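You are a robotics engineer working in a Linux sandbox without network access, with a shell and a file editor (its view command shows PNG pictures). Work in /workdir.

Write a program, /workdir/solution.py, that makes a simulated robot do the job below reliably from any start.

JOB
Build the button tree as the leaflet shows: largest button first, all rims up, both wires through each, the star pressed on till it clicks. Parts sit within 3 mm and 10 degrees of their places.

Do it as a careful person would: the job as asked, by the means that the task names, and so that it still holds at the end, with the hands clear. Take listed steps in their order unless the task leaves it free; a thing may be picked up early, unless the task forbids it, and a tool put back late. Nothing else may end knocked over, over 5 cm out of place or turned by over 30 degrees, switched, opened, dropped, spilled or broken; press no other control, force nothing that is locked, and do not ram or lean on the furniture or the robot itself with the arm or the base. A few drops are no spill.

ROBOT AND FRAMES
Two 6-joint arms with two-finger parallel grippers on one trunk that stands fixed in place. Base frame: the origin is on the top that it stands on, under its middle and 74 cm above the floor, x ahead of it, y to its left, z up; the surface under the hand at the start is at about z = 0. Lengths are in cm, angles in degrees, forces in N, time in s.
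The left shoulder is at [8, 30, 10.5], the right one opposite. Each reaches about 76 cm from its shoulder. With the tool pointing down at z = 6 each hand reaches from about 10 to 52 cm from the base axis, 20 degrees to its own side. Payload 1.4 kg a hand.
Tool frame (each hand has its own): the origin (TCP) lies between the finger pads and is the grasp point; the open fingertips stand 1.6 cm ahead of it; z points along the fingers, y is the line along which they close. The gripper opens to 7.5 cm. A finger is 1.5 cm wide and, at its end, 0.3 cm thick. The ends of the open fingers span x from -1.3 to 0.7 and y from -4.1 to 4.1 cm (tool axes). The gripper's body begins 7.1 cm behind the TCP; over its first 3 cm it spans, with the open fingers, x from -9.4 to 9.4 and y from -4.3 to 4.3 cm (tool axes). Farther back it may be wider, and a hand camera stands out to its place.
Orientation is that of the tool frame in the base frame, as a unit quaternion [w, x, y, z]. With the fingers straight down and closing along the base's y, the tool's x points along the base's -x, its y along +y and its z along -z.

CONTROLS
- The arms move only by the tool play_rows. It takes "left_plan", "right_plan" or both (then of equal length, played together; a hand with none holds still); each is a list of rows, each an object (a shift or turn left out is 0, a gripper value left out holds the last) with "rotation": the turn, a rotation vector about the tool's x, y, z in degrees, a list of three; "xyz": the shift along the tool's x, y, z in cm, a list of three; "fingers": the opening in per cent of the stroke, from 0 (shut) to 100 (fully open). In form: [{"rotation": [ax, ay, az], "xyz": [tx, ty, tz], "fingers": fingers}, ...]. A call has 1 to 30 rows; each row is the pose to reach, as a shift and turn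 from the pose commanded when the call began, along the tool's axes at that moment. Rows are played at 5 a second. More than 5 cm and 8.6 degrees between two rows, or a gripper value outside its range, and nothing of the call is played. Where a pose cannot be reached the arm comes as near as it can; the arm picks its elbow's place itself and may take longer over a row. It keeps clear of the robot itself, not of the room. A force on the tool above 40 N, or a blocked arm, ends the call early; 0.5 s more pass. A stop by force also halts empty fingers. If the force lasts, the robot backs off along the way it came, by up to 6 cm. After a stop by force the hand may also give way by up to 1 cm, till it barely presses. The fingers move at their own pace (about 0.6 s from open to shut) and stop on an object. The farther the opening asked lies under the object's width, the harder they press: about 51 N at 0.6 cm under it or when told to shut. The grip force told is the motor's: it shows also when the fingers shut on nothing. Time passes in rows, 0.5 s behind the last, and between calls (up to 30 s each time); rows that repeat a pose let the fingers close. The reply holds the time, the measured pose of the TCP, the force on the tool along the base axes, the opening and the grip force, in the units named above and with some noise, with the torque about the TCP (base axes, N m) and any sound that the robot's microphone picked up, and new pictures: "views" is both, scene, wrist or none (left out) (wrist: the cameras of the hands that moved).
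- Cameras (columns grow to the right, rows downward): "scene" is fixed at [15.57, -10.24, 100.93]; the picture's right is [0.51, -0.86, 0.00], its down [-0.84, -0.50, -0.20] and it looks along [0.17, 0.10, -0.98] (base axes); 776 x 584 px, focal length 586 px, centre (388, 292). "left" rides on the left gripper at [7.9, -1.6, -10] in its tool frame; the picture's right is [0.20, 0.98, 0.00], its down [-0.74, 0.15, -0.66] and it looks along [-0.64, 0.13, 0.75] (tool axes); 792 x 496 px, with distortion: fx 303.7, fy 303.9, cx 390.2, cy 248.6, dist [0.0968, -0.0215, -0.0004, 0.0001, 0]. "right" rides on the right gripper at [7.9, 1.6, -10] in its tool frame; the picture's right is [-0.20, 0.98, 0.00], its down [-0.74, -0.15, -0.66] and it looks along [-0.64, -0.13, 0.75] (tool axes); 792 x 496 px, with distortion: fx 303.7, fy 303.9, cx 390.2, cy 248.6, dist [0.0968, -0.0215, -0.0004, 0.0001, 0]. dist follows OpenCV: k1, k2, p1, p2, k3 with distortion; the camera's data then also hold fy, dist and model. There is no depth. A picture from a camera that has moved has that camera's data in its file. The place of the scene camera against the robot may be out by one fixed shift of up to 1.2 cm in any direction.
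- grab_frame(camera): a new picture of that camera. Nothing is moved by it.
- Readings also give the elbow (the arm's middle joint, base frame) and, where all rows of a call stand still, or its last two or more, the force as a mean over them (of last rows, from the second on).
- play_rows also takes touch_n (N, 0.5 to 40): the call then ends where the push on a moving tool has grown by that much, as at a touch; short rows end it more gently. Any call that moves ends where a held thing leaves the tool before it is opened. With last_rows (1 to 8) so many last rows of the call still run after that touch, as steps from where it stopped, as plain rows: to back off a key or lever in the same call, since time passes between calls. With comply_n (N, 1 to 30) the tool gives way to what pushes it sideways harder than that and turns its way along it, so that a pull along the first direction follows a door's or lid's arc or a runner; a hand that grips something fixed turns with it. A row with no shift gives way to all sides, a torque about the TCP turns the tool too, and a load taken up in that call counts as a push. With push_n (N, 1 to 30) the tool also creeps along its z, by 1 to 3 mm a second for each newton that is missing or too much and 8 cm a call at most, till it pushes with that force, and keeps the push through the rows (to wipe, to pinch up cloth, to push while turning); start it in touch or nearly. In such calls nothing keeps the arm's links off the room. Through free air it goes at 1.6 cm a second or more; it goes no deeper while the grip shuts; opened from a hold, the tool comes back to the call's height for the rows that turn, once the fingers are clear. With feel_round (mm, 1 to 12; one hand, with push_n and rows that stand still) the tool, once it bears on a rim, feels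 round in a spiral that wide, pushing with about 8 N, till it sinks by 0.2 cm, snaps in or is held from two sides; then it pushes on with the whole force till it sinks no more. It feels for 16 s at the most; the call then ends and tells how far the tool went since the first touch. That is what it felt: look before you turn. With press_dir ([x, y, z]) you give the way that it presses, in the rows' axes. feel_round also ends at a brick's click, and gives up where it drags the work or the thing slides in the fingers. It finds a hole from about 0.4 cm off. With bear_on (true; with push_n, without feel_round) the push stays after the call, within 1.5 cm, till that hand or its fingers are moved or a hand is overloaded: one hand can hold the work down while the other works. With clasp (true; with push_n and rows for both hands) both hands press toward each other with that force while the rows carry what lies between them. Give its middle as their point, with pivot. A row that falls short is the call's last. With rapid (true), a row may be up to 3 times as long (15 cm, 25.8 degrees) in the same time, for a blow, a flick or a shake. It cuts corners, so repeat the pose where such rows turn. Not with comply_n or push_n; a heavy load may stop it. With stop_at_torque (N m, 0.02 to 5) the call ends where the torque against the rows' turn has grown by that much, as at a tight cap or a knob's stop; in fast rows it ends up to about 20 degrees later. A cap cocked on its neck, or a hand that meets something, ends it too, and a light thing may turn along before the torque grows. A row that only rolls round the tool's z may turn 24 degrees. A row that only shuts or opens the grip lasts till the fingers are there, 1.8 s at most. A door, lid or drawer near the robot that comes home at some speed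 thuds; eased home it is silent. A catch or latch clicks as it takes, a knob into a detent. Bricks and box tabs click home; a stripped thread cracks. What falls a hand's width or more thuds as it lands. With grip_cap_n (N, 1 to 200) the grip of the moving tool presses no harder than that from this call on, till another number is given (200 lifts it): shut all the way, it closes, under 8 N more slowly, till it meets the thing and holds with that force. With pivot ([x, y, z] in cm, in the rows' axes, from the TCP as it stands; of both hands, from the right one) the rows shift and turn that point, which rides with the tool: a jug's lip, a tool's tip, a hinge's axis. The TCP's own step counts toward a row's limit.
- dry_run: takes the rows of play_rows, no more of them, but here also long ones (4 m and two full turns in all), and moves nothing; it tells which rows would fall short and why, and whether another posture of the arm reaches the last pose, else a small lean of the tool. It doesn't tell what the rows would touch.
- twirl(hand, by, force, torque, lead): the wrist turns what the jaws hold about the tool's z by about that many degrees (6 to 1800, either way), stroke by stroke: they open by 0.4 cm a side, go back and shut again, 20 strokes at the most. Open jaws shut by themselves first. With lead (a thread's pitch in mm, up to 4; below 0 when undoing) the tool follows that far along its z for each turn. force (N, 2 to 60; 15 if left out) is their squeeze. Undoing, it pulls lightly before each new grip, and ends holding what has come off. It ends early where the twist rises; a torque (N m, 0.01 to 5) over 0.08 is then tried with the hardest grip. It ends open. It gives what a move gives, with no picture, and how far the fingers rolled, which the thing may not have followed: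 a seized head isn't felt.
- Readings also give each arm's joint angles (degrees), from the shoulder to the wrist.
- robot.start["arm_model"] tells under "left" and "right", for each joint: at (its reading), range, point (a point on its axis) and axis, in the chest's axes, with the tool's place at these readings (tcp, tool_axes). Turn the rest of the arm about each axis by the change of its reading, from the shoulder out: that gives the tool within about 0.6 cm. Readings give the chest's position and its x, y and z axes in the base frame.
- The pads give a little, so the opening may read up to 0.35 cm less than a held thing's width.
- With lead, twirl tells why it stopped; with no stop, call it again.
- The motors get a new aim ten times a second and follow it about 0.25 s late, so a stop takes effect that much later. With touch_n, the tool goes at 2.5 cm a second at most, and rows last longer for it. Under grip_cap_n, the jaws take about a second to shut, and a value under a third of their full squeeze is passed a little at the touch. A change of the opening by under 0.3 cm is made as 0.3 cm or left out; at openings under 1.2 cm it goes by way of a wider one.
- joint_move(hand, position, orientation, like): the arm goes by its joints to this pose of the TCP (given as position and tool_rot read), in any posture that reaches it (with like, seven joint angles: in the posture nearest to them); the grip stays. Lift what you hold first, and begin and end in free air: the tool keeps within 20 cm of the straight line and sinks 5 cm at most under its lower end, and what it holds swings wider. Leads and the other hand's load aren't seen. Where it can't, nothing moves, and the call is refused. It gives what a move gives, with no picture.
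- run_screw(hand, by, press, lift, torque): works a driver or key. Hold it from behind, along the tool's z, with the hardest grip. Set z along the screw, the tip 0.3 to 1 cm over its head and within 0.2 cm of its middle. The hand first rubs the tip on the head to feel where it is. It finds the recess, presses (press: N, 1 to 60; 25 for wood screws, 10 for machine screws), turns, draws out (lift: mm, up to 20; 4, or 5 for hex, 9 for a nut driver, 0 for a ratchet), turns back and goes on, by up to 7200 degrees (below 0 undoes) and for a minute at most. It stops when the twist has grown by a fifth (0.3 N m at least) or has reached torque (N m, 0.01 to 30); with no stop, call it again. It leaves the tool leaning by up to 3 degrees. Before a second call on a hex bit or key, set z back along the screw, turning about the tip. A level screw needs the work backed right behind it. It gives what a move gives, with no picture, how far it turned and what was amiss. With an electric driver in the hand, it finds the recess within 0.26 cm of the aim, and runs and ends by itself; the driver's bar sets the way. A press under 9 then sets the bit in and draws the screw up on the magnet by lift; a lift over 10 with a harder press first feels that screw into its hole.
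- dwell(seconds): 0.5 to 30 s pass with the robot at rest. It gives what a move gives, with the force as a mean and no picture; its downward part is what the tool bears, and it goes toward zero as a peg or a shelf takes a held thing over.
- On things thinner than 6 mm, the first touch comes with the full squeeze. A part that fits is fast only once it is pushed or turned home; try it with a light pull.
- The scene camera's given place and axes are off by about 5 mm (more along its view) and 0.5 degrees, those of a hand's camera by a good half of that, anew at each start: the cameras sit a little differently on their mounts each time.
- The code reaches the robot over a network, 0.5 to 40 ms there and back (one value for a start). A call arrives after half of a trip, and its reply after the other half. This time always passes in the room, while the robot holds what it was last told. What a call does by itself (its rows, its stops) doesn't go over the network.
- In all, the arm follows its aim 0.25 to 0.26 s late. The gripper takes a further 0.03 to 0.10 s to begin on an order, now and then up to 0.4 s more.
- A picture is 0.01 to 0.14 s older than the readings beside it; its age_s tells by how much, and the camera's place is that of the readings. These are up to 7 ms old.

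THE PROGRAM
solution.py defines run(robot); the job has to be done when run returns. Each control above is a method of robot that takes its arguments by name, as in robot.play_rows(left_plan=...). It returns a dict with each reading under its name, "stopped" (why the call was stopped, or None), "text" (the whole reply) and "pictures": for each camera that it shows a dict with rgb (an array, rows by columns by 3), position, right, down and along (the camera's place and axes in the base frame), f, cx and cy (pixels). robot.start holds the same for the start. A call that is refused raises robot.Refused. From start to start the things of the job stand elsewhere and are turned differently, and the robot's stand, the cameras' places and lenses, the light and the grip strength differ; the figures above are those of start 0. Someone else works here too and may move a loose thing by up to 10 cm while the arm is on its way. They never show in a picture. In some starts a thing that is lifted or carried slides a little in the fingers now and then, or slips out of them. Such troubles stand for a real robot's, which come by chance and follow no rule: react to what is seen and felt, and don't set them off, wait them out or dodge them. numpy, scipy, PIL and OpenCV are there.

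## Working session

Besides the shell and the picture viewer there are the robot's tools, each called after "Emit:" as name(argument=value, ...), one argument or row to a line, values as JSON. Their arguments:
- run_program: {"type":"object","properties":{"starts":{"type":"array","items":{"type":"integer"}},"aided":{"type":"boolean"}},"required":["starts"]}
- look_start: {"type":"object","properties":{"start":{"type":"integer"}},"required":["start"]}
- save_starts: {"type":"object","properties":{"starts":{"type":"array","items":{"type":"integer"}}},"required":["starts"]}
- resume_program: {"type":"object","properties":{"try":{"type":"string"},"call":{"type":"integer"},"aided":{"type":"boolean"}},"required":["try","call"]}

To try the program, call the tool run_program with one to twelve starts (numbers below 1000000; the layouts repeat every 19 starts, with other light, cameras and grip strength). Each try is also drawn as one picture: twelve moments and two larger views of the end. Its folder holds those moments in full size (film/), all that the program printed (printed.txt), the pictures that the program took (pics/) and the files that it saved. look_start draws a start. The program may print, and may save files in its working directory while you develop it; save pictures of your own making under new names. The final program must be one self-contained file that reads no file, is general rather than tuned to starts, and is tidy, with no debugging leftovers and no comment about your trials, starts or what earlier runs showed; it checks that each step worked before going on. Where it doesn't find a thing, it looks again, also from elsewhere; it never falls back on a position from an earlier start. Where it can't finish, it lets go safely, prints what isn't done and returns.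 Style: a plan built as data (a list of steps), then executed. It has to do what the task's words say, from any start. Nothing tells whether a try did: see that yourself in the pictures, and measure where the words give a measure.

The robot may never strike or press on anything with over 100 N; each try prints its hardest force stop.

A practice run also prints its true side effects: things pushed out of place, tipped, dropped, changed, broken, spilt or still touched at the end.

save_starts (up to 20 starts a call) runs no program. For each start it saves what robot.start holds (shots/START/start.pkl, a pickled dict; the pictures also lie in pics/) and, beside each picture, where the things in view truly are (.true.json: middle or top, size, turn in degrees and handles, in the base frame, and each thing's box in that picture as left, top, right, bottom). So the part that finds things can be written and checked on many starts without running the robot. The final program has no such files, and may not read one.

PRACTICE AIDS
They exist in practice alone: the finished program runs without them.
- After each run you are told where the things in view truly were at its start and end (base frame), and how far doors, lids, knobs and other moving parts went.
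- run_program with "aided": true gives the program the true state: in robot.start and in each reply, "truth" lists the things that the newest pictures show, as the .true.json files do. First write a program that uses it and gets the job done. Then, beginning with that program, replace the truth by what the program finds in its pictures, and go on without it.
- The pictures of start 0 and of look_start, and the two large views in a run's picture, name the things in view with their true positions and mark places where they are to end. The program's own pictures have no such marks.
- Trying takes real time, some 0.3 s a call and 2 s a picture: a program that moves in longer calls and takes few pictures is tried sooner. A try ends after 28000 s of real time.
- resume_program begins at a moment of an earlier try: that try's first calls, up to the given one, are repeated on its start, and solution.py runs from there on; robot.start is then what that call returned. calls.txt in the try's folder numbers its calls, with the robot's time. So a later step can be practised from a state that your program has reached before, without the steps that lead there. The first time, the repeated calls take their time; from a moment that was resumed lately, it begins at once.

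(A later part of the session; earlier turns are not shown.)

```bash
            way = way + guess * unit((self.stand.centre - place(views[0].pose)) * [1, 1, 0])
            gap, aside, askew = -way[2], length(way[:2]), length(spin)
            if gap < 0.6 and (askew > 4 + tries / 3 or aside > 0.4 or gap < 0.05):
                self.shift_load(arm, Z * (1.1 - gap), within=1)
            elif gap < 0.5 and aside < 0.06 + tries / 200:
                return way, views
            else:
                height = 0.9 if gap > 1.4 or askew > 4 + tries / 3 else 0.3 if gap > 0.5 else max(gap - 0.05, 0.2)
                self.shift_load(arm, way + Z * height, spin * (gap > 0.6 and askew > 1.5), speed=1.5, trim=(1, 1, 0.5), within=0.03)
        raise Trouble(f"the {arm.load.name} does not come to rest over the wires")

    def thread(self, part):
        """Lines the part up and lowers it gently till the wires are in its holes; backs off where they are not."""
        arm, views = self.holder(), ()
        for guess in GUESSES:
            way, views = self.line_up(arm, guess, views)
            tips, unloaded = place(arm.pose @ arm.hold) + way, arm.force[2]
            for _ in range(6):
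                way = tips - place(arm.pose @ arm.hold)
                self.shift_load(arm, np.r_[way[:2], -0.22], trim=(1, 1, 0), within=0.1)
                self.trace(arm)
                if arm.force[2] > max(unloaded, 0) + 4.5 or (arm.pose @ arm.hold)[2, 3] < tips[2] - 0.45:
                    break
            way, spin, views = self.measure(arm, views)
            self.trace(arm, way, spin)
            if way[2] > 0.33 and length(way[:2]) < 0.3:
                self.sunk = way[2]
                return
            self.shift_load(arm, Z * (way[2] + 1), within=1)
        raise Trouble(f"the {part.name} does not go onto the wires")

    def lower(self, part):
        """Slides the threaded part straight down to just over its seat."""
        arm = self.holder()
        start, depth = place(arm.pose @ arm.hold), WIRE_TOP - self.sunk - self.stand.top - 0.12
        for down in np.linspace(0, depth, int(depth / 1.2) + 2)[1:]:
            self.shift_load(arm, start - Z * down - place(arm.pose @ arm.hold), speed=2, trim=(1, 1, 0), within=0.06)
        self.trace(arm)

    def press(self, part):
        """Presses the star down, harder and harder, till it clicks."""
        arm = self.holder()
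        point, aim = place(arm.pose @ arm.hold), arm.aim
        for _ in range(30):
            if self.clicked() or arm.force[2] > 33:
                break
            arm.push(-2.5 * Z, point)
            arm.settle(arm.hold, point, (1, 1, 0), 0.06)
            self.trace(arm)
        arm.play(sweep(arm.aim, aim, 1.0))
        if not self.clicked():
            raise Trouble("the star does not click")

    def clicked(self):
        return any("snap" in sound or "click" in sound for arm in self.arms for sound in arm.heard)

    def let_go(self, part):
        """Opens the fingers round a part on the tree and lifts the hand clear."""
        arm = self.holder()
        arm.load, part.pose = None, self.seats()[0]
        arm.grip(opening(part, arm.hold))
        arm.leave()

    def is_seated(self, part, views):
        """Whether the part shows on its seat."""
        seat = self.seats()[0]
        twin, hands = part.at(seat), [thing for arm in self.arms for thing in arm.things()]
        for view in views:
            view.lenience = LENIENCE / 2
            fit([view], {self.stand: np.zeros(6)}, [twin, *hands], (16, 8, 4, 2), 0.3)
        tally = fit(views, {twin: [0.05, 0.05, 0.15, 1, 1, 0], self.stand: [0.2, 0.2, 0, 0, 0, 0]}, hands, (4, 3, 2), 0.2)
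        self.debug = views, twin, tally
        return share(tally.sum(0)).min() > 0.45 and abs(twin.pose[2, 3] - seat[2, 3]) < 0.25

    def check(self, part):
        if not self.is_seated(part, [arm.look() for arm in self.arms]):
            raise part.lost("is not on its seat")
        self.count(part)

    def count(self, part):
        self.loose.remove(part)
        self.stand.stack(part)
        self.stand_views = self.stand_views[:4]

    def recover(self):
        """After a failed step: finds out what the hands still hold, and gets them out of tight places."""
        for arm in self.arms:
            part = arm.load
            if part:
                part.pose = arm.pose @ arm.hold
                off = place(part.pose) - Z * WIRE_TOP - (self.stand.lost_at if self.stand.pose is None else self.stand.centre)
                if not arm.holds() or (length(off[:2]) < 0.5 and off[2] < -0.4):
                    arm.load = None
                    part.lost()
                    arm.grip(opening(part, arm.hold))
            arm.leave()
        part, self.offered = self.offered, None
        if part in self.lying():
            self.pin_stand()
            views = [self.view_of(arm, self.stand.centre, (), self.stand.height + 4) for arm in self.arms]
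            for arm in self.arms:
                self.park(arm)
            if self.is_seated(part, list(filter(None, views))):
                self.count(part)

    def give_up(self):
        """Puts down what is held and moves the hands clear, as far as that can be done."""
        for action in (self.recover, lambda: self.holder() and self.put_aside(self.holder(), 0.3), self.clear):
            with suppress(Trouble, self.robot.Refused):
                action()

    def clear(self):
        for arm in self.arms:
            self.park(arm)

    def trace(self, *a):
        pass


Step = namedtuple("Step", "title part actions")
TRIES = 6


def make_plan(builder):
    *buttons, star = builder.loose
    onto_wires = [builder.fetch, builder.approach, builder.thread, builder.lower]
    release = [builder.let_go, builder.check]
    return ([Step("look over the table", None, [builder.survey])]
            + [Step(f"thread the {button.name}", button, onto_wires + release) for button in buttons]
            + [Step("press the star on", star, onto_wires + [builder.press] + release),
               Step("move the hands clear", None, [builder.clear])])


def carry_out(builder, step):
    """Runs a step's actions in order, and starts them again after a trouble; returns whether the step is done."""
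    for attempt in range(TRIES):
        try:
            if attempt:
                builder.recover()
            if step.part is None or step.part in builder.loose:
                for action in step.actions:
                    action(*filter(None, [step.part]))
            return True
        except (Trouble, builder.robot.Refused) as trouble:
            print(f"{step.title}: {trouble}")
    return False


def run(robot):
    builder = Builder(robot)
    plan = make_plan(builder)
    for number, step in enumerate(plan):
        if not carry_out(builder, step):
            builder.give_up()
            print("Not done: " + "; ".join(step.title for step in plan[number:]))
            return
    print("The button tree is built.")
EOF
python3 - <<'EOF'
s=open('p2.py').read()
s=s.replace('''        self.distance = np.inf  # from the camera that last placed it
''','''        self.distance = np.inf  # from the camera that last placed it
        self.lost_at = None

    def lost(self, how="is not where it was"):
        """Forgets where the thing is, and returns the trouble that this may mean."""
        if self.pose is not None:
            self.lost_at, self.pose = self.centre, None
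        return Trouble(f"the {self.name} {how}")
''')
s=s.replace('''class Solid:''','''class Trouble(Exception):
    """A step did not work."""


class Solid:''')
open('p2.py','w').write(s)
s=open('p3.py').read()
s=s.replace('''class Trouble(Exception):
    """A step did not work."""


''','')
s=s.replace('''    def slack(self, q):''','''    @property
    def force(self):
        return np.array(self.reply[self.side + "_wrist_force"])

    def slack(self, q):''')
s=s.replace("self.load, self.hold = None, None  # the part in the fingers and its pose in the tool's axes","self.load = self.hold = self.found = None  # the part in the fingers, its hold, and the pose it was taken from")
open('p3.py','w').write(s)
s=open('p1.py').read()
s=s.replace("from collections import namedtuple\n","from collections import namedtuple\nfrom contextlib import suppress\n")
open('p1.py','w').write(s)
EOF
cat > t7.py <<'EOF'
# planner feasibility on true layouts
from dv import *
def bench(s):
    st=pickle.load(open(f'/workdir/shots/{s}/start.pkl','rb')); b=Builder(types.SimpleNamespace(start=st)); T=layout(s)
    t=T['tree stand']; b.stand.pose=shift([*t['centre'][:2],0])@turn(Z,t['yaw'])
    for p in b.loose:
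        t=T.get(2*p.radius if isinstance(p,Button) else 'tree star')
        if t is None: continue
        p.pose=turn(Z,t['yaw'])@p.rests[0]; p.pose=shift((np.array(t['centre'])-p.centre)*[1,1,0])@p.pose
        b.depth=max(b.depth,t['centre'][0])
    b.depth=max(b.depth,b.stand.centre[0])
    for a in b.arms: setq(a,a.rest)
    return b
def setq(a,q,w=7.5):
    T=forward(a.told_base,q); a.reply=dict(a.reply); a.reply[a.side+'_position']=place(T); a.reply[a.side+'_tool_rot']=np.roll(Rotation.from_matrix(T[:3,:3]).as_quat(),1); a.aim=q; a.reply[a.side+'_width']=w
def mv(b,a,q,w):
    ok=b.find_way(a,q) is not None; setq(a,q,w); return '' if ok else '#'
def plan(b,p):
    x=''; a=None
    try:
        for _ in range(8):
            if a is None:
                g=b.best_grasp(p,p.pose); a=g.arm; x+=f'{a.side[0]}{g.cost:.0f}'
                if g.cost==np.inf: raise Trouble('no grasp')
                x+=mv(b,a,inverse(a.base,shift(Z*HOVER)@g.tool),p.span(g.hold)); a.load,a.hold,a.found=p,g.hold,p.pose
            elif b.onward_effort(a,p,a.hold[None])[0]==np.inf:
                p.pose=b.resting_place(a); x+='>'+mv(b,a,inverse(a.base,shift(Z*HOVER)@p.pose@inv(a.hold)),a.width); a.load=None; setq(a,a.rest); a=None
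            elif not from_above(a.hold):
                q,g=b.meeting(a); x+='H(%.0f,%.0f,%.1f,%.1f,%d,%d)'%b.dbg; x+=mv(b,a,q,a.width); t=g.arm; setq(t,t.rest,opening(p,g.hold)); x+=mv(b,t,inverse(t.base,g.tool@shift(-Z*5.5)),p.span(g.hold))
                a.load=None; setq(a,a.rest); a=t; a.load,a.hold=p,g.hold
            else: break
        col=b.column(b.seats()[b.tree_effort(a,p,a.hold[None]).argmin()]@inv(a.hold)); q=b.watch_post(a,col); w=b.other(a); e=place(forward(w.base,q)@w.mount)-b.stand.centre-Z*WIRE_TOP
        x+=f'/{length(e):.0f},{abs(wrap(bearing(e)-bearing(place(col[0]@a.mount)-b.stand.centre))):.0f}'+mv(b,w,q,7.5)+mv(b,a,inverse(a.base,col[2]),a.width)
    except Trouble as e: x+='!'+str(e)[:19]
    for a in b.arms: a.load=None; setq(a,a.rest)
    return x
def do(s):
    b=bench(s); o=[]; t0=time.time()
    for p in list(b.loose):
        o.append('?' if p.pose is None else plan(b,p)); b.loose.remove(p); b.stand.stack(p)
    return ' '.join([str(s),*o,f'{time.time()-t0:.0f}s'])
if __name__=='__main__':
    import multiprocessing as mp
    print('\n'.join(mp.Pool(2).map(do,range(19),1)))
EOF
export OMP_NUM_THREADS=1; python3 t7.py
```

```text
multiprocessing.pool.RemoteTraceback: 
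"""
Traceback (most recent call last):
  File "/workdir/dev/t7.py", line 40, in do
    o.append('?' if p.pose is None else plan(b,p)); b.loose.remove(p); b.stand.stack(p)
                                        ~~~~^^^^^
  File "/workdir/dev/t7.py", line 32, in plan
    col=b.column(b.seats()[b.tree_effort(a,p,a.hold[None]).argmin()]@inv(a.hold)); q=b.watch_post(a,col); w=b.other(a); e=place(forward(w.base,q)@w.mount)-b.stand.centre-Z*WIRE_TOP
                                             ^^^^^^
AttributeError: 'NoneType' object has no attribute 'hold'
"""

The above exception was the direct cause of the following exception:

Traceback (most recent call last):
  File "/workdir/dev/t7.py", line 44, in <module>
    print('\n'.join(mp.Pool(2).map(do,range(19),1)))
                    ~~~~~~~~~~~~~~^^^^^^^^^^^^^^^^
AttributeError: 'NoneType' object has no attribute 'hold'
```

```bash
cd /workdir/dev; ls -la; wc -l p1.py p2.py p3.py p4.py hook.py h2.py
```

```text
total 6756
drwxr-xr-x 2 agent agent    4096 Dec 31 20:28 .
drwxr-xr-x 8 agent agent    4096 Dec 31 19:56 ..
-rw-r--r-- 1 agent agent     903 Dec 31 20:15 a1.py
-rw-r--r-- 1 agent agent     897 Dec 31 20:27 a10.py
-rw-r--r-- 1 agent agent     948 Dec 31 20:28 a11.py
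-rw-r--r-- 1 agent agent     422 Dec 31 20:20 a2.py
-rw-r--r-- 1 agent agent     589 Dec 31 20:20 a3.py
-rw-r--r-- 1 agent agent    1688 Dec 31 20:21 a4.py
-rw-r--r-- 1 agent agent     653 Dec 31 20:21 a5.py
-rw-r--r-- 1 agent agent    1001 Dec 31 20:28 a6.py
-rw-r--r-- 1 agent agent     969 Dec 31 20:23 a7.py
-rw-r--r-- 1 agent agent    1403 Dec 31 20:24 a8.py
-rw-r--r-- 1 agent agent     353 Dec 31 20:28 a9.py
-rwxr-xr-x 1 agent agent     174 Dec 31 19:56 build.sh
-rw-r--r-- 1 agent agent    2881 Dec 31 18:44 cal1.py
-rw-r--r-- 1 agent agent    3289 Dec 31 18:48 cal2.py
-rw-r--r-- 1 agent agent 3407647 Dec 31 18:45 cal_004_start0.pkl
-rw-r--r-- 1 agent agent 3212749 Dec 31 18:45 cal_004_start9.pkl
-rw-r--r-- 1 agent agent     613 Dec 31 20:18 conv.py
-rw-r--r-- 1 agent agent    1441 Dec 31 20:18 ds.py
-rw-r--r-- 1 agent agent    3779 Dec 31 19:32 dv.py
-rw-r--r-- 1 agent agent    1467 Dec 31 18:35 e1.py
-rw-r--r-- 1 agent agent     695 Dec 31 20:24 e10.py
-rw-r--r-- 1 agent agent    1029 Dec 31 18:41 e2.py
-rw-r--r-- 1 agent agent    1701 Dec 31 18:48 e3.py
-rw-r--r-- 1 agent agent    2536 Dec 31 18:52 e4.py
-rw-r--r-- 1 agent agent     784 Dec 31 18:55 e5.py
-rw-r--r-- 1 agent agent    2607 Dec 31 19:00 e6.py
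-rw-r--r-- 1 agent agent    2318 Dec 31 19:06 e7.py
-rw-r--r-- 1 agent agent    1014 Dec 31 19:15 e8.py
-rw-r--r-- 1 agent agent     611 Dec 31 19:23 e9.py
-rw-r--r-- 1 agent agent    1410 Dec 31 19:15 fake.py
-rw-r--r-- 1 agent agent    2622 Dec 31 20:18 h2.py
-rw-r--r-- 1 agent agent    1453 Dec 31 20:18 hook.py
-rw-r--r-- 1 agent agent     915 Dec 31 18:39 kin.py
-rw-r--r-- 1 agent agent     902 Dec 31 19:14 lay.py
-rw-r--r-- 1 agent agent     582 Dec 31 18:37 mont.py
-rw-r--r-- 1 agent agent    4254 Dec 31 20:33 p1.py
-rw-r--r-- 1 agent agent   24895 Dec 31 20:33 p2.py
-rw-r--r-- 1 agent agent   14240 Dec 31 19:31 p2_old.py
-rw-r--r-- 1 agent agent   14235 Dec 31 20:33 p3.py
-rw-r--r-- 1 agent agent   27681 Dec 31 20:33 p4.py
-rwxr-xr-x 1 agent agent     250 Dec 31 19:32 par.sh
-rw-r--r-- 1 agent agent    2632 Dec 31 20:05 rp.py
-rw-r--r-- 1 agent agent    1475 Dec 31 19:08 stiff.py
-rw-r--r-- 1 agent agent     688 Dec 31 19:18 t1.py
-rw-r--r-- 1 agent agent    3244 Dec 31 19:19 t2.py
-rw-r--r-- 1 agent agent    1021 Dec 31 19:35 t3.py
-rw-r--r-- 1 agent agent     911 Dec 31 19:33 t4.py
-rw-r--r-- 1 agent agent     839 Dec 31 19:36 t5.py
-rw-r--r-- 1 agent agent     477 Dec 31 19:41 t6.py
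-rw-r--r-- 1 agent agent    2652 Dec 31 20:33 t7.py
-rw-r--r-- 1 agent agent    2807 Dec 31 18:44 vis0.py
-rw-r--r-- 1 agent agent    4525 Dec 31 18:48 xbase.py
  127 p1.py
  501 p2.py
  275 p3.py
  560 p4.py
   28 hook.py
   53 h2.py
 1544 total
```

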